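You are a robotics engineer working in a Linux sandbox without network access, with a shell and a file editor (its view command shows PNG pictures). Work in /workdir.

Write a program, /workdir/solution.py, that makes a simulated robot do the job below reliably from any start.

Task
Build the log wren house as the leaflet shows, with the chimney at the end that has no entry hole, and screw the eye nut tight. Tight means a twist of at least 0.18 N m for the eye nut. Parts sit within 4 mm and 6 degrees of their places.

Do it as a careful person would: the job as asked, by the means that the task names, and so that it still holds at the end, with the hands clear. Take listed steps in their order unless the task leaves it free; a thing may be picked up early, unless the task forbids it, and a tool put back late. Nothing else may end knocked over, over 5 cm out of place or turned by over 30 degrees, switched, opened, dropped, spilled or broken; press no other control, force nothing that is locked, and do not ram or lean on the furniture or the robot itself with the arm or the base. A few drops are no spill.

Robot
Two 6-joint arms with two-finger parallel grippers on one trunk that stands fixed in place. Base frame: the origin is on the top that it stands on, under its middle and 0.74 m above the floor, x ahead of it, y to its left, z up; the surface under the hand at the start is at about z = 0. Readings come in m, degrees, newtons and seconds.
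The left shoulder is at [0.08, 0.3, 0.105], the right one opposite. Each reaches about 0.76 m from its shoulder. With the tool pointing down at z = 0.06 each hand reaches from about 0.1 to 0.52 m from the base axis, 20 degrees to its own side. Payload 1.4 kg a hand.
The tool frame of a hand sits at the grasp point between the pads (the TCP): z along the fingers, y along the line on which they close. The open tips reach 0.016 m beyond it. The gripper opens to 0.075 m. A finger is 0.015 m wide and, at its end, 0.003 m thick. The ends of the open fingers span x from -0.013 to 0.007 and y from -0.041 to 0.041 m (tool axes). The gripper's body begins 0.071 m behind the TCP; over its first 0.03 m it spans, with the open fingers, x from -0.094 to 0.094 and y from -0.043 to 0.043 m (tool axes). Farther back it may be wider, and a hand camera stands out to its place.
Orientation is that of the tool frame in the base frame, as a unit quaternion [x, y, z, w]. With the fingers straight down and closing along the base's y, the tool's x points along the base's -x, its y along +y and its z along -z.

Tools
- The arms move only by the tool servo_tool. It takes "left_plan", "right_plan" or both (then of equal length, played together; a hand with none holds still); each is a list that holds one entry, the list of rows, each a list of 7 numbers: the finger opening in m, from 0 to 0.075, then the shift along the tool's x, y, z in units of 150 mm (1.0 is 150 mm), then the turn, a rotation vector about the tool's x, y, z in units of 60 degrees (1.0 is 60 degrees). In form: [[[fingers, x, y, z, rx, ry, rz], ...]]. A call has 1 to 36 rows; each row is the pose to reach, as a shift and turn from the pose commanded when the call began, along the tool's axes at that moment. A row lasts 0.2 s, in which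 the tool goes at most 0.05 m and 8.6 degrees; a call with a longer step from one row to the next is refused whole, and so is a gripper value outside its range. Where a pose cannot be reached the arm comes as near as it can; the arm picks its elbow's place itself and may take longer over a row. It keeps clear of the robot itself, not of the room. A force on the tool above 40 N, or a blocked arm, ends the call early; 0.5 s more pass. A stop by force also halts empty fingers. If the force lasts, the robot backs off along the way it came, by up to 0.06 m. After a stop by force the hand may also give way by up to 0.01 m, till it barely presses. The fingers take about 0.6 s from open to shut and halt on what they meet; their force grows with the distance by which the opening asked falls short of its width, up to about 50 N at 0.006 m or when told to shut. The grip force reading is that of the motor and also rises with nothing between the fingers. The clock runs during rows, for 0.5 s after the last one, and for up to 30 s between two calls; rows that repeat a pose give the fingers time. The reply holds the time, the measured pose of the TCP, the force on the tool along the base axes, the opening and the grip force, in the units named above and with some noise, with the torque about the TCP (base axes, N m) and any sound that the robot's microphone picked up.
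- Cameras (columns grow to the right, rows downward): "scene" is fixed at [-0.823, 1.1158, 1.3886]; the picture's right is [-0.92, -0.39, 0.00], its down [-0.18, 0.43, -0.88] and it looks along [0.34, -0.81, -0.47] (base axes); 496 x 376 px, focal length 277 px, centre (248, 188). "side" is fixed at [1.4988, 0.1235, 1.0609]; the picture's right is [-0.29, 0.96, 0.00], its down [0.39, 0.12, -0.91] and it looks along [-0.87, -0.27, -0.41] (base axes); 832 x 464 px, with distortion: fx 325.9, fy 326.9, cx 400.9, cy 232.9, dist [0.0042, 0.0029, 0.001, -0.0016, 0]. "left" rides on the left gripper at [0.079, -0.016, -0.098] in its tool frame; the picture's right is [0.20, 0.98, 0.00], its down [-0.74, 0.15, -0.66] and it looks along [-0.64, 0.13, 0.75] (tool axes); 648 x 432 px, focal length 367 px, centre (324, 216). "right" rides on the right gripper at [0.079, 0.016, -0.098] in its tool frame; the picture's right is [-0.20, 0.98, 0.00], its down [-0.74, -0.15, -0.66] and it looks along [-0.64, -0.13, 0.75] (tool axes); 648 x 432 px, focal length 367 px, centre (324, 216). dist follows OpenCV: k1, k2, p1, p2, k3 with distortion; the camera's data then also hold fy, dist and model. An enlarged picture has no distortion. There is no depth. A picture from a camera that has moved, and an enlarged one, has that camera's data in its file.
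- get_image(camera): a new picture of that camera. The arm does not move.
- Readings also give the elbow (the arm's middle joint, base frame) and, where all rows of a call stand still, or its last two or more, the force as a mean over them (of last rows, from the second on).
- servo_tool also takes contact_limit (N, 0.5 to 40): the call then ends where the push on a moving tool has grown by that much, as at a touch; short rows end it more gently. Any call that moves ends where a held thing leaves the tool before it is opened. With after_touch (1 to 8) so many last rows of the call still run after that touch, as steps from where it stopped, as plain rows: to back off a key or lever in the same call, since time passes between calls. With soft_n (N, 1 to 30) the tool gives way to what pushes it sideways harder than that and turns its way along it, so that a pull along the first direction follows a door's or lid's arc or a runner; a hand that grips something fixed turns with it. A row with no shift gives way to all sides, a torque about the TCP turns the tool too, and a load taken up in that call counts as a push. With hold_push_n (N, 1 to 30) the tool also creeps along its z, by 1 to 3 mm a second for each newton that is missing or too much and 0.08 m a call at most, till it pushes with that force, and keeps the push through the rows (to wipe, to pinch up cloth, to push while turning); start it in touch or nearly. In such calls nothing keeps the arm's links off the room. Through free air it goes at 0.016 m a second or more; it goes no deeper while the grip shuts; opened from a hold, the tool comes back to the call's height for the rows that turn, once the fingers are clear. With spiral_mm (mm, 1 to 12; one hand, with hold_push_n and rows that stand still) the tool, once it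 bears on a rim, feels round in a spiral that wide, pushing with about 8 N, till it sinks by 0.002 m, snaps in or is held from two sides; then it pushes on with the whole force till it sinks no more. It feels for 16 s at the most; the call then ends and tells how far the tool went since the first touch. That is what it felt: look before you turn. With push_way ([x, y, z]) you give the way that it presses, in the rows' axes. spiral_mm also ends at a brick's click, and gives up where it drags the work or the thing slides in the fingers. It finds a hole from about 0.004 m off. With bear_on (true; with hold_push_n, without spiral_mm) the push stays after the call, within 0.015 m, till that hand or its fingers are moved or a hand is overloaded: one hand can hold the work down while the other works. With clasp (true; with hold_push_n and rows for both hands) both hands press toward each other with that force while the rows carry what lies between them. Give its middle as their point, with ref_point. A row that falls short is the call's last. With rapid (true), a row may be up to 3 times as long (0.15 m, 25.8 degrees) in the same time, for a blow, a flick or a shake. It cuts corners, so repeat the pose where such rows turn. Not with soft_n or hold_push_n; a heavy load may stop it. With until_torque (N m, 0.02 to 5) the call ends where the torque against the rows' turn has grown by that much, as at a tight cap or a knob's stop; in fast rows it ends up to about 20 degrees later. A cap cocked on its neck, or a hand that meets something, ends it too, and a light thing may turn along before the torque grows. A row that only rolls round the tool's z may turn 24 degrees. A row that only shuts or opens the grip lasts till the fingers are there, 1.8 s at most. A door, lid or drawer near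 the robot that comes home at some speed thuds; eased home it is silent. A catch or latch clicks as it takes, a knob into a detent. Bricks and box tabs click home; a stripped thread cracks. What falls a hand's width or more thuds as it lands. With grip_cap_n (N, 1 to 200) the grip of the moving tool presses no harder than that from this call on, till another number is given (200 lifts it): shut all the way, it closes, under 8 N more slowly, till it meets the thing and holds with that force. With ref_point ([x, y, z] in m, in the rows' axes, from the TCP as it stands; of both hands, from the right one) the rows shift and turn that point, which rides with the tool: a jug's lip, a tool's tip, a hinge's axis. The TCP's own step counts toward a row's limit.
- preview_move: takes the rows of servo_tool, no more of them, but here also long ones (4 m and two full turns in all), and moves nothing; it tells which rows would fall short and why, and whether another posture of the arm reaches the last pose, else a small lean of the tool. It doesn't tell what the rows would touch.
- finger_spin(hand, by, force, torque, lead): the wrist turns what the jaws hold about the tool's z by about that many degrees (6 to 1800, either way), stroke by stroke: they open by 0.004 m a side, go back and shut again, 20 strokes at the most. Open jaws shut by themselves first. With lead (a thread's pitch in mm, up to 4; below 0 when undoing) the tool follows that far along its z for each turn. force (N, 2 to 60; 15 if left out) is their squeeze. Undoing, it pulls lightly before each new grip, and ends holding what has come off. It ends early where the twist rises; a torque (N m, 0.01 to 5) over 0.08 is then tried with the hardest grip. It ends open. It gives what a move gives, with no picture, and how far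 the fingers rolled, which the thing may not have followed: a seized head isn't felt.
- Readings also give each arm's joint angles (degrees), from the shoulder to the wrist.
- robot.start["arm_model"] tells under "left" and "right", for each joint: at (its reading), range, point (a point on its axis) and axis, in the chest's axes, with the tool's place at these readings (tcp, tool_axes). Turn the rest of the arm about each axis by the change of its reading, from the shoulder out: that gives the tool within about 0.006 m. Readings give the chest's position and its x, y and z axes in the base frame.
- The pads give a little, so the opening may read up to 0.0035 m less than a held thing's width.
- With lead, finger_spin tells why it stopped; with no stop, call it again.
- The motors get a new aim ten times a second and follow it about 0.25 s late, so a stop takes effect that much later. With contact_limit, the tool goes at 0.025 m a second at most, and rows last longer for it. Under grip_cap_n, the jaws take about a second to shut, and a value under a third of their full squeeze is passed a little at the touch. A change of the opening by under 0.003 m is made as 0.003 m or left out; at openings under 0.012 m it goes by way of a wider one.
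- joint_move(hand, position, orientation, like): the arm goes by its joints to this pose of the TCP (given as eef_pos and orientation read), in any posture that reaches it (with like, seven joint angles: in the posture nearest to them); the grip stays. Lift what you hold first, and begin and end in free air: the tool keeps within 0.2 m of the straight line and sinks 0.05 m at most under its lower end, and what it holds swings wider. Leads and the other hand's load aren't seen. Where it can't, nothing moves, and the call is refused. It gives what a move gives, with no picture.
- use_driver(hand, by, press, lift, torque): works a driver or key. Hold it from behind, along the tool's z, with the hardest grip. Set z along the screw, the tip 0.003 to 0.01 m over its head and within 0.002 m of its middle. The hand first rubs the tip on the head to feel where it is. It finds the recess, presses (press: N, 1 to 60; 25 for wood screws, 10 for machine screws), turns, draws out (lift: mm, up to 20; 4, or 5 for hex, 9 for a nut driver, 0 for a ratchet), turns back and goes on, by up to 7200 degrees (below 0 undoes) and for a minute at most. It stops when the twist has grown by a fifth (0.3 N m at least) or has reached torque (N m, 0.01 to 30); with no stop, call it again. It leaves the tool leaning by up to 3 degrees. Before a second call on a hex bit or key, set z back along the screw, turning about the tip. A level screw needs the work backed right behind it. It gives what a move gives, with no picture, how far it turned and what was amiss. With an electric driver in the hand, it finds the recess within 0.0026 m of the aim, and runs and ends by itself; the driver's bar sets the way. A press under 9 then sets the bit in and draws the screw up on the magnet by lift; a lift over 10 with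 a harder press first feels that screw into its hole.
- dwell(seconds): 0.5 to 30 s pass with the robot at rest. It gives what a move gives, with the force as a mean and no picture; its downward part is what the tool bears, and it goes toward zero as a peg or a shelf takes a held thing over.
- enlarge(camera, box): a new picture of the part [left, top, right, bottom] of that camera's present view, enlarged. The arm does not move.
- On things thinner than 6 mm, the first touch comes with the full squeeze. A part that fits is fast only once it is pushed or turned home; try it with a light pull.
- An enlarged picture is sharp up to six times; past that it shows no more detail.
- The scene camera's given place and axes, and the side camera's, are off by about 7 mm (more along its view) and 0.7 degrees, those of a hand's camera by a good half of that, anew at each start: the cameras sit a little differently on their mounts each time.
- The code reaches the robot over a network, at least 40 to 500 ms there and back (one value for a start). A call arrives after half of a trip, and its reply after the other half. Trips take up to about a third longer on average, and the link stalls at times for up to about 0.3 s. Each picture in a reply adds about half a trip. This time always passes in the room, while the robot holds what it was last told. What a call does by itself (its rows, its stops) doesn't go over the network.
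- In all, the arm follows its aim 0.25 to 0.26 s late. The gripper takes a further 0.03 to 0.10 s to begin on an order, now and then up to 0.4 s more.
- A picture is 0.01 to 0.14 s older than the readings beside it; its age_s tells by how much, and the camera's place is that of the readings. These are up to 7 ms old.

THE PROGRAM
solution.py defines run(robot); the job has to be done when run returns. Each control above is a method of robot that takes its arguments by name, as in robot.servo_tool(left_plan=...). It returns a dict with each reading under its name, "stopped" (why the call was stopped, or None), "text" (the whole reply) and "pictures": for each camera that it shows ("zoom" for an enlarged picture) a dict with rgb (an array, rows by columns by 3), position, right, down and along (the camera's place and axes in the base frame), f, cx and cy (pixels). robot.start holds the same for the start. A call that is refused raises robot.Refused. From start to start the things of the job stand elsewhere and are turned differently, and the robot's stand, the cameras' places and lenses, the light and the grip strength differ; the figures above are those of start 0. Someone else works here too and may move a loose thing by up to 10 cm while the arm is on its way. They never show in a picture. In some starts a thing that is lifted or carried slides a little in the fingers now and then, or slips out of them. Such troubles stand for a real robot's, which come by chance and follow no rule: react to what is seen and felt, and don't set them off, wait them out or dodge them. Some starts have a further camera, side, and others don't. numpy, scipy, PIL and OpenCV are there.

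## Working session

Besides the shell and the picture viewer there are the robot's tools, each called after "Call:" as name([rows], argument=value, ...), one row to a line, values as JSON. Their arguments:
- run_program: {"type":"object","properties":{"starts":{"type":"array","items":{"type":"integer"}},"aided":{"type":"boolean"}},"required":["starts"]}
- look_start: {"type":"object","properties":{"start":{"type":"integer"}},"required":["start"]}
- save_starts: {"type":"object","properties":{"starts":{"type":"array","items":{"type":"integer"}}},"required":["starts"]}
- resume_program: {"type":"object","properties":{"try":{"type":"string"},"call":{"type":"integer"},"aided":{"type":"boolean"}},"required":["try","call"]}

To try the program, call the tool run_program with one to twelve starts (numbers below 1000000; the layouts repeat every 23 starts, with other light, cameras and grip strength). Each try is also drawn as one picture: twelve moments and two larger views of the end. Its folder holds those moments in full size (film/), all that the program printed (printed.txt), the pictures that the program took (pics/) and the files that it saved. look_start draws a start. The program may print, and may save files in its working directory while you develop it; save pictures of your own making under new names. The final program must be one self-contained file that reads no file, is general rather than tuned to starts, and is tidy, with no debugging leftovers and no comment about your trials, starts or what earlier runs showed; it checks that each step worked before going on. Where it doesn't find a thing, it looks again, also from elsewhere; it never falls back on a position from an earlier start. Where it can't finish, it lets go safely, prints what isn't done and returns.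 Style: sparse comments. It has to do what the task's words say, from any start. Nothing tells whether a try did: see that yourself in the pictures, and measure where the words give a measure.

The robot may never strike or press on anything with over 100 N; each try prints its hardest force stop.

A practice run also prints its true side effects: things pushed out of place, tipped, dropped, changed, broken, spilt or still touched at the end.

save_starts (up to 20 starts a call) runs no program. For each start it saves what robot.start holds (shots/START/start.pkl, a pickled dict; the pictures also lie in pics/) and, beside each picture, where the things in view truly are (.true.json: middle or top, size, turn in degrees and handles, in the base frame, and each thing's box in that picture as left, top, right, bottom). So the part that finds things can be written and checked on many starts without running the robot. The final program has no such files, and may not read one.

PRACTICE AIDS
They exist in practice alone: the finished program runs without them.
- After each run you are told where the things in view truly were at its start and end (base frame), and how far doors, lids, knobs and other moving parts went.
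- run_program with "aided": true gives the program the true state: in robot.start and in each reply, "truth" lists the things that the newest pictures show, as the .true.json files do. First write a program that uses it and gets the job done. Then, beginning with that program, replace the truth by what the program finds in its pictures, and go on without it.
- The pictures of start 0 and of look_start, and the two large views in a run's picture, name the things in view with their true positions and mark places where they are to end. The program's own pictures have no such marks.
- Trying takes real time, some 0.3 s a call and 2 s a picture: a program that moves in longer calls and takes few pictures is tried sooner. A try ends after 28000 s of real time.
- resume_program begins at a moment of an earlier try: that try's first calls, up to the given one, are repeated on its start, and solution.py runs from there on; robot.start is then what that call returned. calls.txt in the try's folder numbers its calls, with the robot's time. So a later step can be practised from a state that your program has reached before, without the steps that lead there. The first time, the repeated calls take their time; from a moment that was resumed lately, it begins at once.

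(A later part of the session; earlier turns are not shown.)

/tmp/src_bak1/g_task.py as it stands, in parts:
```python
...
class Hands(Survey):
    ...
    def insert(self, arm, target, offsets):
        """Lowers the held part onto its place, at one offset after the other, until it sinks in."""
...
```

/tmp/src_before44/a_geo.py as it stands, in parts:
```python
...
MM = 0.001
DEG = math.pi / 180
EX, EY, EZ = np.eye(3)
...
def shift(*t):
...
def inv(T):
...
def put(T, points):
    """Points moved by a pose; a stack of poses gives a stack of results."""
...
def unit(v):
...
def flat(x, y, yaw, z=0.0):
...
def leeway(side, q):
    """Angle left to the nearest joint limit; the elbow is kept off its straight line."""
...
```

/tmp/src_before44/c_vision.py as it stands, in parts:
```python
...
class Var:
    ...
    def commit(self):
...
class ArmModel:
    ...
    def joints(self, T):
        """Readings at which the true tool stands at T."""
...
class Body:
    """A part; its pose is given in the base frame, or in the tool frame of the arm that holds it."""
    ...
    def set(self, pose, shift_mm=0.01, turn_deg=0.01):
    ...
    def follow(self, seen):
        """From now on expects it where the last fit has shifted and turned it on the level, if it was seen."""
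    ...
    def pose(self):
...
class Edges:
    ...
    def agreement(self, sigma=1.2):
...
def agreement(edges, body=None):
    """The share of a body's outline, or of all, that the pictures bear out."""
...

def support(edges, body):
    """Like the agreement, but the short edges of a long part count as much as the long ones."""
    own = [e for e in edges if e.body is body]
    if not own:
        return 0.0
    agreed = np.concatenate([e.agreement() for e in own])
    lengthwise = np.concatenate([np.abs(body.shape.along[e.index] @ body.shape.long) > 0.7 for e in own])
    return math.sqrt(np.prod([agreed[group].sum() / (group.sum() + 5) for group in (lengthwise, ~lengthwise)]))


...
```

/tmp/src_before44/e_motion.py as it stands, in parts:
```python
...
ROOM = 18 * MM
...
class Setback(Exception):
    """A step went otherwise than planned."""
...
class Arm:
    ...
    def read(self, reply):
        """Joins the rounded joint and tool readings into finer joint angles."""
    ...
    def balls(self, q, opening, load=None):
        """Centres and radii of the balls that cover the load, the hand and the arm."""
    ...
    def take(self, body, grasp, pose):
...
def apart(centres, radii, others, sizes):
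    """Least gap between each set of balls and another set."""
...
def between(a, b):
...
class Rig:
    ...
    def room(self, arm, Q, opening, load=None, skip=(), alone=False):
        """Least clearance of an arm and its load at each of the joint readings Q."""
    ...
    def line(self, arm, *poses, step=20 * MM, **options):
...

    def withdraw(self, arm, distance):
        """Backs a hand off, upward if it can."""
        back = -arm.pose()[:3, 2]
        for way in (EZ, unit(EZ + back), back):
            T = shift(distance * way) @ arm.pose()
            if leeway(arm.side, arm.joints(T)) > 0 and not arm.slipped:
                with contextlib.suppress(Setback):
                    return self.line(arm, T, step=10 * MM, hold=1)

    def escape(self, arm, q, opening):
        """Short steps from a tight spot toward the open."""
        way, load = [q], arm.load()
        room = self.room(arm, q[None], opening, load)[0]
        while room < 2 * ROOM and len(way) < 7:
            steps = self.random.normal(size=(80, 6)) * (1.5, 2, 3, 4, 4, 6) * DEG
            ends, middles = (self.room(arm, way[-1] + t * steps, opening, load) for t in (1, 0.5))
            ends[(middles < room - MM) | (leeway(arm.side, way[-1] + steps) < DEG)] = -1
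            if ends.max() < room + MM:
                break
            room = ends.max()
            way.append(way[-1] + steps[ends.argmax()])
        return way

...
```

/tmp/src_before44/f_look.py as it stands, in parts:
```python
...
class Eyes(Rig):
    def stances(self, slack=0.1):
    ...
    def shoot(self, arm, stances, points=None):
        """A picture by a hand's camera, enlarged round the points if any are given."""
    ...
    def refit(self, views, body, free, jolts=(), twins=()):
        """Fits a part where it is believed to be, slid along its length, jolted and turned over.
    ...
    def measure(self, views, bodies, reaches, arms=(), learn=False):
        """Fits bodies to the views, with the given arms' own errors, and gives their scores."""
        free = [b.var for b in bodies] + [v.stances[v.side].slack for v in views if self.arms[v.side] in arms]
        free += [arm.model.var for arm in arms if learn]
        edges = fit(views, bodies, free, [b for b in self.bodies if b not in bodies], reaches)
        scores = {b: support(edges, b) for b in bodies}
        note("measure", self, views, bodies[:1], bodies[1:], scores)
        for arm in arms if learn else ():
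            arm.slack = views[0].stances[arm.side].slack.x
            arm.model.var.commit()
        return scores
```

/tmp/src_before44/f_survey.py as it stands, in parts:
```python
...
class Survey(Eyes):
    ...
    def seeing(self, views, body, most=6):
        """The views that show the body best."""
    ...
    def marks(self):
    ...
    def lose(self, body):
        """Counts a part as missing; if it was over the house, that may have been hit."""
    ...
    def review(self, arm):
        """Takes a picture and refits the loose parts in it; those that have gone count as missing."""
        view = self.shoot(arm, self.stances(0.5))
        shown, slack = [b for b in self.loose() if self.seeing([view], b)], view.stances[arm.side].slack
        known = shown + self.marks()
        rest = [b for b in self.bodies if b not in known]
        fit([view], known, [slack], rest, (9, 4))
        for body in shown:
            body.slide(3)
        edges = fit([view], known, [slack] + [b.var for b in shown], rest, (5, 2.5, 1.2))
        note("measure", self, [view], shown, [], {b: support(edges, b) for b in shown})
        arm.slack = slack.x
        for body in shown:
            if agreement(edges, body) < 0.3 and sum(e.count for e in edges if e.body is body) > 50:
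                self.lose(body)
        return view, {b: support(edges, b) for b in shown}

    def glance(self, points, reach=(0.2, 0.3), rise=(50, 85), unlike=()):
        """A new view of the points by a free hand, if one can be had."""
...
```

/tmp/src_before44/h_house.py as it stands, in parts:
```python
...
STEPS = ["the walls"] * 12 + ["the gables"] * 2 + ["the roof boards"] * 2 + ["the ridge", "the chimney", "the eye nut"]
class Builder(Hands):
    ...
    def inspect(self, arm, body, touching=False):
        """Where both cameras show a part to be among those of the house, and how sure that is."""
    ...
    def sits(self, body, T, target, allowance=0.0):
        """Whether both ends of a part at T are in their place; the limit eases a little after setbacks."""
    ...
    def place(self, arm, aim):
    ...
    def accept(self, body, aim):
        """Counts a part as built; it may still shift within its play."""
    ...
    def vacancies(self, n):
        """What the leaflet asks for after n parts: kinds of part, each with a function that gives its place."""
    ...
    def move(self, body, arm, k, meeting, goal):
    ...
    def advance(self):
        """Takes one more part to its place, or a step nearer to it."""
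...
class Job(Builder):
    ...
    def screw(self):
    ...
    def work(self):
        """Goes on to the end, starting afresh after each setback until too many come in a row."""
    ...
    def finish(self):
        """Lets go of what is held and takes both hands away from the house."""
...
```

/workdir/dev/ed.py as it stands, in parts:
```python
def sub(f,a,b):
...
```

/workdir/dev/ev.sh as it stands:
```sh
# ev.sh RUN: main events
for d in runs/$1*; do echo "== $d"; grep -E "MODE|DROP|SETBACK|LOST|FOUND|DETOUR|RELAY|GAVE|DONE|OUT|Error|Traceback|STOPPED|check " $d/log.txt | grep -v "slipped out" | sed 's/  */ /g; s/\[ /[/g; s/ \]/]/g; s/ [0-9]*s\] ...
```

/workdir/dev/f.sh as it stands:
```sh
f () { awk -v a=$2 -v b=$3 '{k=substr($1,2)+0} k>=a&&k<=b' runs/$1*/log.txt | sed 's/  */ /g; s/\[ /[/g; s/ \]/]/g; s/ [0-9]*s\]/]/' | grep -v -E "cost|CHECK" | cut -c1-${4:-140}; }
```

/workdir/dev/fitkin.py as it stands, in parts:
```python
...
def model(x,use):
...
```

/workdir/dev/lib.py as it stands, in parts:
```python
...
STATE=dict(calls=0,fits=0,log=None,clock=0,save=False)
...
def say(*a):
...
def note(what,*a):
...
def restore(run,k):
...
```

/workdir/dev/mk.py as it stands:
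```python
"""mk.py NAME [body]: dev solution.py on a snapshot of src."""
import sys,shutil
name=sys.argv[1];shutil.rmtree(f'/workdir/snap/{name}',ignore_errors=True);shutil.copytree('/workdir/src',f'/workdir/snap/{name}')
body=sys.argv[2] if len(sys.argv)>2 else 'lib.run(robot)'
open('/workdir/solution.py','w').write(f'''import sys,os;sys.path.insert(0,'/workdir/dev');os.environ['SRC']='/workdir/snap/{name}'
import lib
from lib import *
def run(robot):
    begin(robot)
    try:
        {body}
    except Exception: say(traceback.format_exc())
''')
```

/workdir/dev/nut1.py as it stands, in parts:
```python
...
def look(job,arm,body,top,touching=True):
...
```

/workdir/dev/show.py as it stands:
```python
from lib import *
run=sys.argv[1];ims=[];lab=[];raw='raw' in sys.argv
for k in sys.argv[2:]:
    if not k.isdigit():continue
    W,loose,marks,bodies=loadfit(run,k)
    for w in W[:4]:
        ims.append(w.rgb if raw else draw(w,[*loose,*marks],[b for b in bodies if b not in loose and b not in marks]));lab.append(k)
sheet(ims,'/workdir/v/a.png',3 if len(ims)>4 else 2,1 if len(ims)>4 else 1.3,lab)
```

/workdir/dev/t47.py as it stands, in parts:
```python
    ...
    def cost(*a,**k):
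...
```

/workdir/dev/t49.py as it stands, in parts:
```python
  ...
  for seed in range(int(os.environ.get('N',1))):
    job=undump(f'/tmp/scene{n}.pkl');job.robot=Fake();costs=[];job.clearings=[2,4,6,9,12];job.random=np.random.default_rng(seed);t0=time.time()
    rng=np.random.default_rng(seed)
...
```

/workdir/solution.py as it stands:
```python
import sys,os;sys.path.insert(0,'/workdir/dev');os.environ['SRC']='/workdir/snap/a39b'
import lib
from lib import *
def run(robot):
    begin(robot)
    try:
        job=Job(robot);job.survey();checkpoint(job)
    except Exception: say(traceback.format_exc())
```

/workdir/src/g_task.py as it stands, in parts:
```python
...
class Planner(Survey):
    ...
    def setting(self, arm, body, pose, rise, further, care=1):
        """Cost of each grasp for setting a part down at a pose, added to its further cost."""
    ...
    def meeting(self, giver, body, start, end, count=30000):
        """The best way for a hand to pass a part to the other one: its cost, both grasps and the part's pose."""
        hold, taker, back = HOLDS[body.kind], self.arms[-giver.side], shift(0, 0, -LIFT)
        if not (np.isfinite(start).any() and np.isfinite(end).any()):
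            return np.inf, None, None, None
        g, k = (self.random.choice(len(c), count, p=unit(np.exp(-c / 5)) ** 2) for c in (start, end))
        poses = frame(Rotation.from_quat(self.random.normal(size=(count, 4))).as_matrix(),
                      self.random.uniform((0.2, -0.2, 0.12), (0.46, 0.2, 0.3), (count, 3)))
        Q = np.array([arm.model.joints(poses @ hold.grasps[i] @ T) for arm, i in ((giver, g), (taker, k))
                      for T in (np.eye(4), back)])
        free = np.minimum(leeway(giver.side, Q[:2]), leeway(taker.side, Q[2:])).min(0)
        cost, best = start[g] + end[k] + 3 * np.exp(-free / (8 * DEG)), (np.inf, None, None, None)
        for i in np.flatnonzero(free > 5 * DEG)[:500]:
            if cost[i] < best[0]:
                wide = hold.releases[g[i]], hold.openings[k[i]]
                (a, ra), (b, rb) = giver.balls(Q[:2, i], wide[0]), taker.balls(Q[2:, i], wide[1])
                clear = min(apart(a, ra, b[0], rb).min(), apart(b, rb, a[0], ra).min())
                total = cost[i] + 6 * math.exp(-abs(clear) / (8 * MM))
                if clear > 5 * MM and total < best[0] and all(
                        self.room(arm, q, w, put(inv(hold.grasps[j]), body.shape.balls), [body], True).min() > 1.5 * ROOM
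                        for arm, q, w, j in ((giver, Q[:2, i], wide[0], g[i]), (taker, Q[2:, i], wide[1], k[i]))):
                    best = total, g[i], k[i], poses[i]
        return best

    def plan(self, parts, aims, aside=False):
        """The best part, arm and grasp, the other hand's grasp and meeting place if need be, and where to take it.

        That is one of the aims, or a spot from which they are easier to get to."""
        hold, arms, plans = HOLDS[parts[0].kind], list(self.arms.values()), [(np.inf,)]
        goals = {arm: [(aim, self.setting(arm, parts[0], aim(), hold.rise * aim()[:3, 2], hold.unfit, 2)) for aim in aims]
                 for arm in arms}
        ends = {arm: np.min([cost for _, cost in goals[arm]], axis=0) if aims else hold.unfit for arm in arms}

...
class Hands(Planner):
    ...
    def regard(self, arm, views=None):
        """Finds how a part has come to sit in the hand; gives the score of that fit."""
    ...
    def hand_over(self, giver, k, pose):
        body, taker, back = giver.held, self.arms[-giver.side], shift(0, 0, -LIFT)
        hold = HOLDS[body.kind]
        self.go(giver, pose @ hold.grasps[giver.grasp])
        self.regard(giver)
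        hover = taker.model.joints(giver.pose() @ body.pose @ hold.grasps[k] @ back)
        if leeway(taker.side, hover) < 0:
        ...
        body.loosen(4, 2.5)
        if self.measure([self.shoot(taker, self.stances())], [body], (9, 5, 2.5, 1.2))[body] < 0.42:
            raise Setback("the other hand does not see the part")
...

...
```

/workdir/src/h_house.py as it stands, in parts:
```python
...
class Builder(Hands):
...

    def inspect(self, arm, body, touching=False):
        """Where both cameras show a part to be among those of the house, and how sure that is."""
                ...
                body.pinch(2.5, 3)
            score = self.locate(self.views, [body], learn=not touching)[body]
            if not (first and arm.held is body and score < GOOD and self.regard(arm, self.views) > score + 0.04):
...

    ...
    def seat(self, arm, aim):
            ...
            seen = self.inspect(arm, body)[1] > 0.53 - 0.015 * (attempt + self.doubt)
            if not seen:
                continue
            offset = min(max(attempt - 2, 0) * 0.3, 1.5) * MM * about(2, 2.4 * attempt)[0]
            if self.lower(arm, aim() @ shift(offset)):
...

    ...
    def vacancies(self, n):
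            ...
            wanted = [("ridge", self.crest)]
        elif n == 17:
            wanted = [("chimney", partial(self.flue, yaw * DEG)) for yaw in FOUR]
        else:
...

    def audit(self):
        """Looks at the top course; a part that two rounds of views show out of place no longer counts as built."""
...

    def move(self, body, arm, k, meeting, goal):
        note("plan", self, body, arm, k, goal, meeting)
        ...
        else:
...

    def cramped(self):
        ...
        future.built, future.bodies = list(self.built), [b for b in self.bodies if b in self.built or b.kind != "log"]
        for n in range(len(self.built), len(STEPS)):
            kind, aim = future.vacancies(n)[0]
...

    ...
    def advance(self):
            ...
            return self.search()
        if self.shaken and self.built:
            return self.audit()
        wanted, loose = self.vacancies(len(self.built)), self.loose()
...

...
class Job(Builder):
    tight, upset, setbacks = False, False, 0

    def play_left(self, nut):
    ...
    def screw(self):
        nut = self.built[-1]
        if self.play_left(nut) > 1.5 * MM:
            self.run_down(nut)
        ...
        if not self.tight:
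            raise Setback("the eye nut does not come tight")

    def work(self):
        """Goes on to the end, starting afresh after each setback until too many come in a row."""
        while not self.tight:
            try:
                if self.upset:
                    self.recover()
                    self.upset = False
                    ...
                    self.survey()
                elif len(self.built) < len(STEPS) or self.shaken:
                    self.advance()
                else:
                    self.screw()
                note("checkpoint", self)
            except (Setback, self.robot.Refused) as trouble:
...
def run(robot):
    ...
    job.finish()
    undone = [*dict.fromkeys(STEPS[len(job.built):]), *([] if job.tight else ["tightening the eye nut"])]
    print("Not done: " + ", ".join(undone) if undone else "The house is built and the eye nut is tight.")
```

```bash
cd /workdir && python - <<'E'
import sys;sys.path.insert(0,'dev')
from ed import sub,between
sub('c_vision.py','''def support(edges, body):''','''def refuted(edges, body, limit=0.3):
    """Whether much of a body's outline should show, and does not."""
    return sum(e.count for e in edges if e.body is body) > 50 and agreement(edges, body) < limit


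def support(edges, body):''')
sub('f_survey.py','''            if agreement(edges, body) < 0.3 and sum(e.count for e in edges if e.body is body) > 50:
''','''            if refuted(edges, body):
''')
sub('f_look.py','''with the given arms' own errors, and gives their scores."""''','''with the given arms' own errors, and gives their edges."""''')
sub('f_look.py','''        scores = {b: support(edges, b) for b in bodies}
        note("measure", self, views, bodies[:1], bodies[1:], scores)
''','''        note("measure", self, views, bodies[:1], bodies[1:], {b: support(edges, b) for b in bodies})
''')
sub('f_look.py','''            arm.model.var.commit()
        return scores''','''            arm.model.var.commit()
        return edges''')
sub('g_task.py','''self.measure([self.shoot(taker, self.stances())], [body], (9, 5, 2.5, 1.2))[body] < 0.42''','''support(self.measure([self.shoot(taker, self.stances())], [body], (9, 5, 2.5, 1.2)), body) < 0.42''')
between('g_task.py','''                wide = hold.releases[g[i]]''','''    def plan(self''','''                sides = ((giver, np.linspace(*Q[:2, i], 4), hold.releases[g[i]], hold.grasps[g[i]]),
                         (taker, np.linspace(*Q[2:, i], 4), hold.openings[k[i]], hold.grasps[k[i]]))
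                (a, ra), (b, rb) = (arm.balls(way, wide) for arm, way, wide, _ in sides)
                clear = min(apart(a, ra, b[0], rb).min(), apart(b, rb, a[0], ra).min())
                total = cost[i] + 6 * math.exp(-abs(clear) / (8 * MM))
                rooms = (self.room(arm, way, wide, put(inv(G), body.shape.balls), [body], True).min()
                         for arm, way, wide, G in sides)
                if clear > 5 * MM and total < best[0] and min(rooms) > 1.5 * ROOM:
                    best = total, g[i], k[i], poses[i]
        return best

''')
between('e_motion.py','    def withdraw(','    def escape(','''    def withdraw(self, arm, distance):
        """Backs a hand off, upward if nothing is in the way."""
        back, steps = -arm.pose()[:3, 2], np.linspace(0.25, 1, 4) * distance
        ways = [arm.joints(shift(np.outer(steps, way)) @ arm.pose()) for way in (EZ, unit(EZ + back), back)]
        ways = [Q for Q in ways if leeway(arm.side, Q).min() > 0]
        for Q in sorted(ways, key=lambda Q: self.room(arm, Q, arm.opening).min() < -2 * MM):
            if not arm.slipped:
                with contextlib.suppress(Setback):
                    return self.line(arm, arm.pose(Q[-1]), step=10 * MM, hold=1)

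''')
between('h_house.py','STEPS = ','    def inspect(','''PARTS = ["log"] * 12 + ["plain", "entry", "roof", "roof", "ridge", "chimney", "nut"]
LAYERS = [*np.arange(17) // 2, 9, 9]


class Builder(Hands):
    def __init__(self, robot):
        super().__init__(robot)
        self.clearings, self.drift, self.rehearsals = [2, 4, 6, 9, 12], np.zeros(2), 0
        self.views, self.suspects, self.tight = [], [], False

    def fitted(self, kind):
        return next((b for b in self.built if b.kind == kind), None)

    def locate(self, views, bodies, learn=False):
        """Fits bodies together with the house, whose loose stack may have sheared or lost a part."""
        edges = self.measure(views, bodies + self.marks(), (8, 4, 2.2, 1.2), self.arms.values(), learn)
        for part in self.built:
            part.follow(support(edges, part) > 0.5)
        self.suspects += [part for part in self.built[-5:] if refuted(edges, part, 0.32 - 0.04 * self.doubt)]
        return edges

''')
sub('h_house.py','''score = self.locate(self.views, [body], learn=not touching)[body]''','''score = support(self.locate(self.views, [body], learn=not touching), body)''')
sub('h_house.py','''            if not seen:
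                continue
''','''            if self.suspects:
                raise Setback("the house is not as it was left")
            if not seen:
                continue
''')
sub('h_house.py','''        elif n == 17:
''','''        elif not self.fitted("chimney"):
''')
between('h_house.py','    def audit(','    def move(','''    def misplaced(self, parts):
        """Those of the built parts that two rounds of views show out of place, with their best fits."""
        out, views = dict.fromkeys(parts), []
        for _ in range(2):
            for body in list(out) * (2 if len(out) == 1 else 1):
                views += self.glance(put(body.pose, body.shape.balls), (0.2, 0.3), (25, 65), views)
            self.locate(views, [])
            for body in list(out):
                turns = body.pose @ flat(0, 0, np.arange(20, 180, 20) * DEG) if body.kind == "nut" else ()
                out[body] = score, seen = self.refit(views, body, partial(Body.loosen, shift_mm=2, turn_deg=2), turns)
                note("measure", self, views, [seen], [], {seen: score})
                if not self.seeing(views, body) or score > 0.4 and self.sits(body, seen.pose, body.aim(), 1.5):
                    del out[body]
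        return out

    def audit(self):
        """Looks at the top layer and at suspect parts; those out of place no longer count, nor those on them."""
        layers = dict(zip(self.built, LAYERS))
        parts = [b for b in self.built if layers[b] == layers[self.built[-1]] or b in self.suspects]
        out = self.misplaced([b for b in parts if not (b.kind == "nut" and self.tight)])
        lowest = min((layers[b] for b in out), default=np.inf)
        if lowest < LAYERS[-1] and self.fitted("nut") not in (None, *out):
            raise Setback("a part under the eye nut is out of place")
        for body in [b for b in self.built if b in out or layers[b] > lowest]:
            score, seen = out.get(body, (1, body))
            note("log", "OUT", body.kind, score)
            self.built.remove(body)
            body.set(seen.pose)
            body.askew = True
            if score < 0.6:
                self.lose(body)
        self.suspects, self.shaken = [], bool(out and self.built) and layers[self.built[-1]] < lowest

''')
sub('h_house.py','''        if self.shaken and self.built:
''','''        if self.built and (self.shaken or self.suspects):
''')
sub('h_house.py','range(len(self.built), len(STEPS))','range(len(self.built), len(PARTS))')
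sub('h_house.py','''    tight, upset, setbacks = False, False, 0
''','''    upset, setbacks = False, 0
''')
sub('h_house.py','''        nut = self.built[-1]
        if self.play_left''','''        nut = self.fitted("nut")
        if self.play_left''')
sub('h_house.py','''            raise Setback("the eye nut does not come tight")

''','''            raise Setback("the eye nut does not come tight")
        # The roof and all that is on it get a last look.
        self.suspects = self.built[14:]

    def standing_firm(self):
        return len(self.built) == len(PARTS) and not (self.shaken or self.suspects)

''')
sub('h_house.py','''        while not self.tight:
''','''        while not (self.tight and self.standing_firm()):
''')
sub('h_house.py','''                elif len(self.built) < len(STEPS) or self.shaken:
                    self.advance()
                else:
                    self.screw()
''','''                elif self.standing_firm():
                    self.screw()
                else:
                    self.advance()
''')
between('h_house.py','''    undone = [''',None,'''    lacking = Counter(PARTS) - Counter(b.kind for b in job.built)
    undone = [f"fitting {count} x {NAMES.get(kind, kind)}" for kind, count in lacking.items()]
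    undone += ["tightening the eye nut"] * (not job.tight) + ["checking the house"] * bool(job.shaken or job.suspects)
    print("Not done: " + ", ".join(undone) if undone else "The house is built and the eye nut is tight.")
''')
sub('h_house.py','''LAYERS = ''','''NAMES = dict(plain="plain gable", entry="entry gable", roof="roof board", nut="eye nut")
LAYERS = ''')
E
sed -i 's/standing_firm/complete/g' src/h_house.py; sed -n 1,22p src/a_geo.py; cat dev/mech.py; grep -n "shaken" src/*.py
```

```text
"""Builds the log wren house with two arms, guided by their hand cameras."""
import contextlib
import copy
import itertools
import math
from functools import partial

import cv2
import numpy as np
from scipy.linalg import block_diag
from scipy.spatial import ConvexHull
from scipy.spatial.transform import Rotation

MM = 0.001
DEG = math.pi / 180
EX, EY, EZ = np.eye(3)
DOWN = np.diag([-1.0, 1.0, -1.0])


# ---------------------------------------------------------------- geometry

def rot(v):
from lib import *
from fake import Fake
def fakeify(job,F):
    job.robot=F
    for a in job.arms.values():F.T[a.side]=forward(a.side,a.aim)[0];F.w[a.side]=a.width
    job.measure=lambda v,l,*a,**k:{b:1 for b in l};job.review=lambda v:(None,{b:1 for b in job.bodies});job.sits=lambda b,T,t,*a:gap(T,t)[0]<.012 and gap(T,t)[1]<.2
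    job.regard=lambda *a:0;job.views=[];job.doubt=0
    clasp=job.clasp
    def c(arm,body,k,*a):F.shut=HOLDS[body.kind].widths[k]-.001;return clasp(arm,body,k,*a)
    job.clasp=c
    def sight(arm,nut,sure=True):F.shut=.0053;F.sq=job.play_left(nut)<.0006
    job.sight_nut=sight;F.sq=0;F.squeeze=lambda:9*F.sq;F.twist=lambda:.5*(F.sq and min(F.w.values())<.006 and np.random.random()<.3)
    return job
def dry(s):
    job=Job(Fake());j,V=undump(f'/tmp/boot{s}.pkl')
    for k in job.arms:job.arms[k].model=j.arms[k].model
    job.bodies,job.base,job.cleats,job.table=j.bodies,j.base,j.cleats,j.table
    for b in job.bodies:b.askew=False
    job.fixtures+=[Body("easel", b.pose) for b in job.bodies if b.kind == "leaflet"];job.tell_gables(V);job.ready=True
    return fakeify(job,job.robot)
if __name__=='__main__':
    for s in sys.argv[1:]:
        job=dry(s);job.work();job.finish();say('cpu',time.process_time())
src/f_survey.py:12:        self.built, self.missing, self.ready, self.shaken, self.doubt = [], [], False, False, 0
src/f_survey.py:141:            self.shaken |= bool(self.built) and self.lead[2] > 0.03 and norm((self.lead - self.base.pose[:3, 3])[:2]) < 0.2
src/h_house.py:104:        self.shaken = True
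src/h_house.py:226:        self.suspects, self.shaken = [], bool(out and self.built) and layers[self.built[-1]] < lowest
src/h_house.py:267:        if self.built and (self.shaken or self.suspects):
src/h_house.py:319:            self.shaken = True
src/h_house.py:415:        return len(self.built) == len(PARTS) and not (self.shaken or self.suspects)
src/h_house.py:455:    undone += ["tightening the eye nut"] * (not job.tight) + ["checking the house"] * bool(job.shaken or job.suspects)
```

```bash
cd /workdir && sed -i 's/^from functools import partial/from collections import Counter\nfrom functools import partial/' src/a_geo.py && cd dev && python - <<'E'
s=open('mech.py').read()
s=s.replace("    job.regard=lambda *a:0;","    import lib;lib.support=lambda e,b:1;lib.refuted=lambda *a:False;job.misplaced=lambda p:{};job.suspects=[];job.tight=False\n    job.regard=lambda *a:0;")
open('mech.py','w').write(s)
s=open('t49.py').read().replace("job.clearings=[2,4,6,9,12];","job.clearings=[2,4,6,9,12];job.suspects=[];job.tight=False;");open('t49.py','w').write(s)
E
ls /tmp/scene*.pkl | tr '\n' ' '; (timeout 560 python t49.py 0 1 2 3 4 5 6 7 8 9 > /tmp/o1 2>&1 & timeout 560 python t49.py 10 11 12 13 14 15 16 17 18 19 > /tmp/o2 2>&1; wait); cat /tmp/o1 /tmp/o2
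```

```text
/tmp/scene0.pkl /tmp/scene1.pkl /tmp/scene10.pkl /tmp/scene11.pkl /tmp/scene12.pkl /tmp/scene13.pkl /tmp/scene14.pkl /tmp/scene15.pkl /tmp/scene16.pkl /tmp/scene17.pkl /tmp/scene18.pkl /tmp/scene19.pkl /tmp/scene2.pkl /tmp/scene3.pkl /tmp/scene4.pkl /tmp/scene5.pkl /tmp/scene6.pkl /tmp/scene7.pkl /tmp/scene8.pkl /tmp/scene9.pkl Traceback (most recent call last):
  File "/workdir/dev/t49.py", line 18, in <module>
    while len(job.built)<19 and len(line)<30:job.advance()
                                             ~~~~~~~~~~~^^
  File "/workdir/src/h_house.py", line 286, in advance
    kind = kinds[int(self.doubt) % 2 * -1]
                     ^^^^^^^^^^
AttributeError: 'Job' object has no attribute 'doubt'
Traceback (most recent call last):
  File "/workdir/dev/t49.py", line 18, in <module>
    while len(job.built)<19 and len(line)<30:job.advance()
                                             ~~~~~~~~~~~^^
  File "/workdir/src/h_house.py", line 286, in advance
    kind = kinds[int(self.doubt) % 2 * -1]
                     ^^^^^^^^^^
AttributeError: 'Job' object has no attribute 'doubt'
```

```bash
cd /workdir/dev && sed -i 's/job.suspects=\[\];job.tight=False;/job.suspects=[];job.tight=False;job.doubt=0;/' t49.py && (timeout 570 python t49.py 0 1 2 3 4 5 6 7 8 9 > /tmp/o1 2>&1 & timeout 570 python t49.py 10 11 12 13 14 15 16 17 18 19 > /tmp/o2 2>&1; wait); cat /tmp/o1 /tmp/o2
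```

```text
0 0 2 3 2 2 2 3 3 3 3 4 3 lo9d 3 2 1 0 0 ri8d 3 2 nu10d 4 (53s)
1 0 2 3 2 2 2 3 3 3 3 4 3 lo7d 2 1 3 0 1 ri7d 3 2 4 (63s)
2 0 2 3 2 2 2 3 2 2 3 4 3 4 5 1 0 0 ri10d 3 2 nu9d 4 (50s)
3 0 3 3 2 2 2 3 3 3 3 4 3 5 2 1 0 0 4 8 5 (36s)
4 0 2 3 2 2 2 3 2 3 3 4 3 5 2 5 0 1 3 2 nu9d 4 (41s)
5 0 2 3 2 2 2 3 3 3 3 4 4 5 2 2 0 0 4 2 nu11d 4 (37s)
6 0 2 3 2 2 2 3 2 3 3 4 lo7d 3 lo8d 3 2 2 0 0 4 2 nu9d 4 (68s)
7 0 2 3 2 2 2 3 3 3 3 4 4 lo7d 3 2 1 0 0 3 2 nu11d 4 (40s)
8 0 2 3 2 2 2 3 2 2 3 4 3 3 2 4 0 0 4 ch4d 2 nu8d 4 (51s)
9 0 2 3 2 2 2 3 3 3 3 4 3 7 2 1 0 0 4 2 nu9d 4 (38s)
10 0 2 3 2 2 2 3 2 3 3 4 3 7 2 1 0 0 4 6 nu9d 4 (42s)
11 0 2 3 2 2 2 2 2 3 3 4 3 6 1 2 0 0 5 2 nu9d 4 (47s)
12 0 2 3 2 2 2 3 2 3 3 4 4 4 2 1 0 0 3 2 5 (37s)
13 0 2 3 2 2 2 3 3 3 3 4 3 4 3 3 0 0 6 3 nu8d 4 (39s)
14 0 2 3 2 2 2 3 3 3 3 4 4 7 2 6 0 0 4 3 nu9d 4 (35s)
15 0 3 3 2 2 2 3 3 4 3 lo7d 3 7 lo9d 3 2 6 0 0 4 2 nu8d 4 (78s)
16 0 2 3 2 2 2 3 2 3 3 4 3 7 2 1 0 0 4 3 nu8d 4 (42s)
17 0 2 2 2 2 2 2 2 2 2 3 3 4 1 2 0 0 ri7d 3 2 nu11d 4 (51s)
18 0 2 3 2 2 2 3 2 2 3 4 3 lo8d 3 2 1 0 0 ri7d 3 2 nu9d 4 (54s)
19 0 2 3 2 2 2 3 2 3 3 4 3 6 2 1 0 0 4 3 nu13d 4 (34s)
```

```bash
cd /workdir && cat > dev/wreck.py <<'E'
from lib import *
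def wreck(robot):
    job=restore('043_start115',52);job.suspects=[];job.tight=False;job.clearings=[];STATE['calls']=750
    job.bodies=[b for b in job.bodies if b.kind in('base','cleats','nut','leaflet')]
    for n in range(18):
        kind,aim=job.vacancies(n)[0];b=Body(kind,aim());job.bodies.append(b);job.accept(b,aim)
    for a in job.arms.values():a.read(robot.start);a.aim=a.goal=a.at=a.q;a.slack=np.zeros(6)
    arm=job.arms[-1];nut=[b for b in job.bodies if b.kind=='nut'][0];arm.width=0
    held=inv(shift(0,0,-LIFT)@arm.pose())@nut.pose
    k=int(np.argmin([gap(inv(G),held)[0]+.02*gap(inv(G),held)[1] for G in HOLDS['nut'].grasps]));arm.take(nut,k,held);job.regard(arm)
    aim=min((a for _,a in job.vacancies(18)),key=lambda a:job.setting(arm,nut,a(),.025*EZ,HOLDS['nut'].unfit)[k])
    try:job.place(arm,aim)
    except Setback as e:say('SETBACK',e);job.upset=True;job.doubt=1
    job.work();job.finish()
E
python dev/mk.py a44 "import wreck;wreck.wreck(robot)"
```

```text
(no output)
```

Call:
resume_program(try="040_start115", call=749, aided=true)

```text
start 115: the program ran to its end; ended at 2684 s after 405 calls; force stops 0; side effects: none; picture: runs/044_start115/film.png
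truly, at the start (base frame, m): notched log middle [0.189, 0.142, 0.011], turned -93.0 degrees; notched log middle [0.239, 0.179, 0.011], turned -84.0 degrees; notched log middle [0.314, 0.175, 0.011], turned -80.0 degrees; notched log middle [0.379, 0.177, 0.011], turned -89.0 degrees; notched log middle [0.04, -0.159, 0.011], turned 167.0 degrees; notched log middle [0.425, 0.161, 0.011], turned -89.0 degrees; notched log middle [0.561, 0.18, 0.011], turned -112.0 degrees; notched log middle [0.287, -0.218, 0.011], turned -91.0 degrees; notched log middle [0.481, -0.257, 0.011], turned -84.0 degrees; notched log middle [0.33, -0.219, 0.011], turned -91.0 degrees; notched log middle [0.381, -0.23, 0.011], turned -87.0 degrees; notched log middle [0.43, -0.223, 0.011], turned -90.0 degrees; entry gable middle [0.476, 0.365, 0.035], turned 8.0 degrees; plain gable middle [0.523, -0.056, 0.035], turned 87.0 degrees; roof board middle [0.282, 0.341, 0.011], turned -90.0 degrees; roof board middle [0.274, -0.387, 0.011], turned -85.0 degrees
truly, at the end (base frame, m): notched log middle [0.391, -0.022, 0.05], turned -90.0 degrees; notched log middle [0.28, -0.024, 0.027], turned -90.0 degrees; notched log middle [0.337, 0.034, 0.062], turned 0.0 degrees; notched log middle [0.335, 0.032, 0.039], turned 0.0 degrees; notched log middle [0.338, -0.075, 0.085], turned -1.0 degrees; notched log middle [0.281, -0.022, 0.05], turned -90.0 degrees; notched log middle [0.338, 0.035, 0.085], turned -1.0 degrees; notched log middle [0.39, -0.024, 0.027], turned -90.0 degrees; notched log middle [0.283, -0.02, 0.073], turned 90.0 degrees; notched log middle [0.337, -0.076, 0.062], turned 180.0 degrees; notched log middle [0.335, -0.078, 0.039], turned 180.0 degrees; notched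 log middle [0.393, -0.021, 0.073], turned -90.0 degrees; entry gable middle [0.165, -0.02, 0.011], turned -69.0 degrees; plain gable middle [0.387, -0.021, 0.121], turned 88.0 degrees; roof board middle [0.249, 0.254, 0.011], turned -94.0 degrees; roof board middle [0.419, -0.339, 0.011], turned 89.0 degrees
```

```bash
cd /workdir && bash dev/ev.sh 044_start115 170 | head -150; tail -12 runs/044_start115/log.txt | cut -c1-200
```

```text
== runs/044_start115
[751] SETBACK a pose is out of reach
[775] SETBACK the house is not as it was left
[798] OUT ridge 0.30
[798] LOST ridge [335.48 -25.32 150.41]
[798] OUT chimney 0.34
[798] LOST chimney [393.06 -24.74 169.5]
[813] check ridge 0.56 [335.99 -25.38 155.18]
[825] check ridge 0.62 [334.67 -26.37 156.41]
[825] FOUND ridge True [334.67 -26.37 156.41] [3.77 2.66 -12.63]
[862] check chimney 0.28 [697.44 -242.6 -0.03]
[900] OUT roof 0.75
[900] OUT roof 0.37
[900] LOST roof [335.24 -78.33 119.13]
[923] check roof 0.70 [334.07 -85.98 123.85]
[923] FOUND roof True [334.07 -85.98 123.85] [-141. 16.78 -1.89]
[939] check chimney 0.59 [304.14 -110.75 19.91]
[939] FOUND chimney True [304.14 -110.75 19.91] [-67.97 52.18 -48.34]
[942] OUT plain 0.22
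[942] LOST plain [390.09 -73.65 84.97]
[961] check plain 0.55 [355.03 -38.32 0.01]
[973] check plain 0.54 [353.65 -45.66 0.05]
[980] check plain 0.16 [356.76 -94.76 0.06]
[1016] DETOUR 13 ridge [0.33 -0.02 0.16] left [11.06 0. 17.87] lean 42.00 roll 0.00 [450.38 241.79 0.] [-1.64 15.02 117.65 16.54 -31.38 46.39]
[1035] DETOUR 13 roof [0.34 0.03 0.12] left [2.2 0. 22.72] lean 10.00 roll 0.00 [246.61 256.37 0.] [-12.22 5.82 124.97 57.09 -0.05 -6.74]
[1053] RELAY roof left [437.63 -59.26 199.36] [2.6 58.13 -147.84] 8 [1.45 -0. 22.92]
[1053] DETOUR 13 roof [0.33 -0.09 0.12] left [71. -52. 2.8] lean 90.00 roll 90.00 [277.92 -319.4 0.] [-64.94 59.78 110.66 -84.6 -45.43 90.16]
[1057] LOST roof [335.03 -89.58 123.52]
[1057] SETBACK a part is not where it was
[1072] check roof 0.69 [284.89 -127.34 69.95]
[1072] FOUND roof True [284.89 -127.34 69.95] [38.86 40.48 -81.85]
[1081] check plain 0.43 [407.15 -27.15 0.02]
[1087] check plain 0.52 [323.69 -35.67 10.3]
[1087] FOUND plain False [323.69 -35.67 10.3] [67.36 72.11 72.03]
[1099] OUT entry 0.86
[1105] DETOUR 12 entry [0.29 -0.02 0.09] left [3.94 -0. 55.87] lean 42.00 roll 0.00 [172.55 -167.8 0.] [-76.07 20.78 101.82 12.36 -6.35 8.97]
[1116] STOPPED servo_tool stopped in row 6 (left hand): the held thing left the tool; the commanded pose is now the measured one
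[1116] LOST entry [286.76 -11.66 135.77]
[1125] LOST roof [284.02 -127.15 69.59]
[1128] FOUND entry False [133.26 -32.72 10.18] [58. 84.35 84.94]
[1131] FOUND roof True [270.27 -140.08 57.19] [34.28 -27.84 98.51]
[1137] DETOUR 12 roof [0.27 -0.14 0.06] right [19. 0. 23.] lean 0.00 roll 0.00 [424.29 -339.51 0.] [-5.99 38.18 77.09 65.7 1.53 -4.79]
[1155] SETBACK no grasp takes the chimney to its place
[1155] SETBACK no grasp takes the chimney to its place
[1155] SETBACK no grasp takes the chimney to its place
[1155] Traceback (most recent call last):
    job.work();job.finish()
    ~~~~~~~~^^
  File "/workdir/snap/a44/h_house.py", line 429, in work
    self.advance()
    ~~~~~~~~~~~~^^
  File "/workdir/snap/a44/h_house.py", line 276, in advance
    return self.move(*self.plan(astray[-1:], aims, aside=not aims))
                      ~~~~~~~~~^^^^^^^^^^^^^^^^^^^^^^^^^^^^^^^^^^^
  File "/workdir/snap/a44/g_task.py", line 181, in plan
    raise NoWay(f"no grasp takes the {parts[0].kind} to its place")
lib.NoWay: no grasp takes the chimney to its place
```

View /workdir/runs/044_start115/film.png

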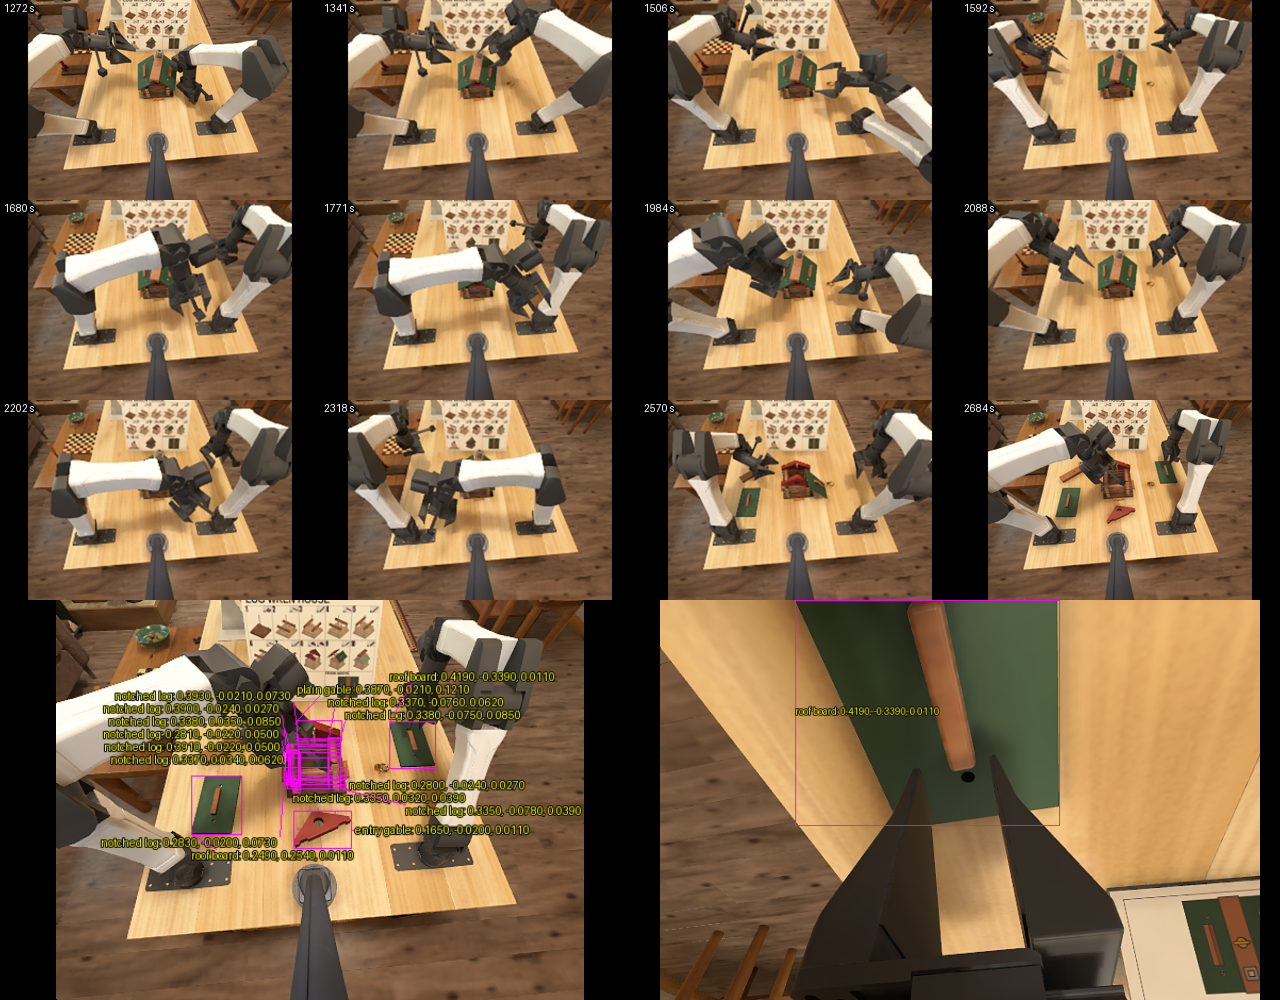

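```bash
cd /workdir && source dev/f.sh; f 044_start115 750 800 150 | grep -v TEXT | head -40; f 044_start115 890 945 150 | grep -v "TEXT\|heap" | head -60; ls runs/044_start115/fit94*; python dev/show.py 044_start115 942
```

```text
[751] settle nut [0.32 0.64 0.59 0.6 0.35 0.28 0.63 0.37 0.47 0.35 0.54 0.37 0.22 0.35 0.33 0.3 0.28 0.28]
[751] regard 0.64 [1.02 -6.42 0.63] [-0.84 0.61 0.07]
[751] fit nut 0.64 d=[0. 0. 0.] [0. 0. 0.] |
[751] SETBACK a pose is out of reach
[753] settle nut [0.61 0.65 0.62 0.41 0.64 0.43 0.53 0.64 0.37 0.39 0.36 0.37 0.38 0.47 0.57 0.62 0.54 0.43]
[753] regard 0.65 [-0.08 -0.5 0.21] [-0.99 -0. -0.05]
[753] fit nut 0.65 d=[0. 0. 0.] [0. 0. 0.] |
[756] fit |
[757] settle nut [0.66 0.66 0.62 0.39 0.34 0.63 0.64 0.31 0.6 0.23 0.63 0.28 0.55 0.34 0.36 0.29 0.29 0.34]
[757] regard 0.66 [0. -0.38 0.29] [0.36 0.03 -0.08]
[757] fit nut 0.66 d=[0. 0. 0.] [0. 0. 0.] |
[761] fit nut 0.76 d=[0.18 -0.04 0.01] [-0.68 1. -0.13] |
[761] PLAN 18 nut [0.24 -0.24 0.01] right [0. 10.3 5.27] lean 83.00 roll 0.00 [335.28 -25.43 175.6] [54.45 -21.82 147.32 -27.4 -23.11 4.02]
[765] fit nut 0.77 d=[0.1 -0.12 -0.34] [-0.54 0.04 0.16] |
[769] grip nut 20.00 [-0.24 0.8 0.69]
[771] settle nut [0.65 0.59 0.43 0.4 0.45 0.61 0.4 0.51 0.64 0.37 0.41 0.38 0.3 0.3 0.34 0.39 0.4 0.3]
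[771] regard 0.65 [-0.88 -1.31 2.54] [0.09 -0.23 -0.02]
[771] fit nut 0.65 d=[0. 0. 0.] [0. 0. 0.] |
[775] fit nut 0.68 d=[0.47 1.74 -1.21] [2.16 -0.09 1.01] | marks 0.10 [0.08 0.08 0.08 0.15 0.13 0.03] [0.1 0.09 0.16 0.22 0.05 -0.1]
[775] settle nut [0.67 0.68 0.34 0.33 0.47 0.34 0.41 0.47 0.41 0.34 0.35 0.45 0.43 0.42 0.26 0.33 0.17 0.34]
[775] regard 0.68 [0.16 0.02 0.07] [0.05 -0.47 0.09]
[775] fit nut 0.68 d=[0. 0. 0.] [0. 0. 0.] |
[775] SETBACK the house is not as it was left
[777] settle nut [0.57 0.57 0.45 0.41 0.48 0.57 0.55 0.49 0.47 0.47 0.42 0.37 0.3 0.4 0.32 0.46 0.45 0.42]
[777] regard 0.57 [-0.27 0.05 0.15] [-1.34 0.08 0.03]
[777] fit nut 0.57 d=[0. 0. 0.] [0. 0. 0.] |
[780] fit |
[781] settle nut [0.72]
[781] regard 0.72 [-0.5 -1.51 1.01] [1.05 0.11 -0.01]
[781] fit nut 0.72 d=[0. 0. 0.] [0. 0. 0.] |
[785] fit nut 0.75 d=[0.26 0.08 0.5] [-0.4 1.12 0.27] |
[789] fit nut 0.60 d=[-0.22 0.16 0.71] [-0.18 -1.1 0.27] |
[792] fit nut 0.44 d=[-0.22 0.08 0.36] [0.5 1.06 -0.39] |
[792] fit cleats 0.31 d=[-0. 0. 0.] [-0. 0. 0.] | marks 0.12 [0.1 0.35 0.41 -0.22 -0.45 -0.8] [0.1 0.09 0.16 0.22 0.05 -0.1]
[792] settle ridge [0.32 0.31 0.29]
[792] fit ridge 0.32 d=[1.04 0.37 0.57] [-0.58 -1.48 0.21] |
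[792] settle chimney [0.37 0.36]
[792] fit chimney 0.37 d=[-0.7 -0.02 0.94] [-0.25 -1.04 -1.72] |
[795] fit |
[798] fit |
[891] fit ridge 0.69 d=[-1.6 -0.97 -0.35] [1.37 1.32 0.28] |
[894] fit nut 0.56 d=[2.9 0.37 1.68] [0.65 -0.93 -0.56] ridge 0.65 d=[0.77 3.81 2.4] [0.35 0.1 -0.09] |
[894] fit cleats 0.79 d=[-0. -0. -0.] [0. -0. 0.] | marks 0.31 [-0.54 0.34 0.08 -0.65 0.22 -0.07] [0. 0. 0. 0. 0. 0.]
[894] settle roof [0.76 0.62]
[894] fit roof 0.76 d=[-0.74 -0.59 2.36] [1.74 1.12 0.43] |
[894] misfit [3.1 4.91 5.07 3.13 3.14 6.28] [2.09 0.64 0.91]
[894] settle roof [0.35 0.36 0.33]
[894] fit roof 0.35 d=[-0.1 0.16 0.73] [-0.3 0.36 0.72] |
[897] fit nut 0.00 d=[0. 0. 0.] [0. 0. 0.] ridge 0.72 d=[0.49 4.55 -1.93] [-1.88 -0.14 -0.22] |
[900] fit nut 0.66 d=[-1.81 -0.33 -1.3] [0.06 4.23 -0.64] ridge 0.79 d=[-0.99 -1.74 1.11] [0.56 0.89 1.34] |
[900] fit cleats 0.75 d=[-0. -0. 0.] [0. 0. 0.] | marks 0.45 [-0.45 0.55 0.09 -0.79 0.05 -0.34] [0. 0. 0. 0. 0. 0.]
[900] settle roof [0.75 0.47]
[900] fit roof 0.75 d=[-0.01 0.01 0.27] [0.34 0.13 0.04] |
[900] misfit [3.32 5.49 3.41 3.36 2.9 4.9] [1.54 0.8 1.34]
[900] settle roof [0.35 0.37 0.34]
[900] fit roof 0.37 d=[0.59 -0. -0.73] [1.21 -1.99 -0.81] |
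[900] OUT roof 0.75
[900] OUT roof 0.37
[900] LOST roof [335.24 -78.33 119.13]
[903] fit nut 0.65 d=[0.98 -0.28 -1.27] [0.12 1.26 -0.22] roof 0.00 d=[-0.12 -0.06 -0.17] [-0.27 0.12 0.12] |0.55
[906] fit nut 0.66 d=[-0.58 -0.01 0.05] [0.24 -1.06 0.06] roof 0.80 d=[2.42 1.37 1.17] [0.54 0.3 -0.29] |0.75
[906] guess chimney (0, 0) 0.42 [519.05 168.43 0.]
[906] settle chimney [0.18 0.15]
[906] guess chimney (90, 0) 0.38 [514.41 157.04 12.15]
[906] settle chimney [0.24 0.29]
[906] seek chimney 0.29
[906] guess roof (0, 0) 0.66 [390.1 -61.35 0.]
[906] settle roof [0.3 0.32 0.46]
[906] guess roof (161, 0) 0.77 [359.99 -91.33 22.4]
[906] settle roof [0.27 0.26 0.24]
[906] guess roof (0, 0) 0.63 [397.68 -25.86 0.]
[906] settle roof [0.3 0.31 0.33]
[906] guess roof (161, 0) 0.63 [370.72 -73.75 22.4]
[906] settle roof [0.3 0.29 0.36]
[906] guess roof (0, 0) 0.58 [375.41 -77.69 0.]
[906] settle roof [0.19 0.19 0.18]
[906] guess roof (161, 0) 0.68 [390.56 -98.07 22.4]
[906] settle roof [0.22 0.22 0.29]
[906] seek roof 0.46
[909] fit nut 0.63 d=[0.28 0.13 0.56] [0.08 1.22 -0.36] roof 0.00 d=[0. 0.16 0.51] [0.22 0.61 0.02] |0.48
[909] guess chimney (0, 0) 0.42 [519.1 168.4 0.]
[909] settle chimney [0.22 0.23]
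[909] guess chimney (90, 0) 0.40 [514.81 157.29 12.15]
[909] settle chimney [0.29 0.26]
[909] guess chimney (0, 0) 0.06 [-10.1 72.34 0.]
[909] guess chimney (90, 0) 0.09 [-7.46 83.59 12.15]
[909] guess chimney (0, 0) 0.06 [-10.09 72.66 0.]
[909] guess chimney (90, 0) 0.09 [-7.46 83.44 12.15]
[909] guess chimney (0, 0) 0.06 [-10.07 72.38 0.]
[909] guess chimney (90, 0) 0.07 [-7.36 83.02 12.15]
[909] guess chimney (0, 0) 0.06 [-10.14 72.98 0.]
[909] guess chimney (90, 0) 0.09 [-7.25 83.65 12.15]
[909] settle chimney [0.71 0.71 0.35 0.42 0.45 0.38 0.36 0.36 0.44 0.35 0.43 0.42]
[909] settle chimney [0.72 0.72 0.39 0.37 0.32 0.39 0.36 0.3 0.41 0.37 0.4 0.52]
[909] settle chimney [0.71 0.71 0.44 0.52 0.42 0.34 0.49 0.52 0.47 0.48 0.29 0.46]
[909] settle chimney [0.7 0.72]
[909] seek chimney 0.29
[909] guess roof (0, 0) 0.87 [363.68 -57.15 -0.]
[909] settle roof [0.39 0.4 0.34]
[909] guess roof (161, 0) 0.96 [372.05 -61.54 22.4]
runs/044_start115/fit942.pkl
runs/044_start115/fit945.pkl
runs/044_start115/fit948.pkl
```

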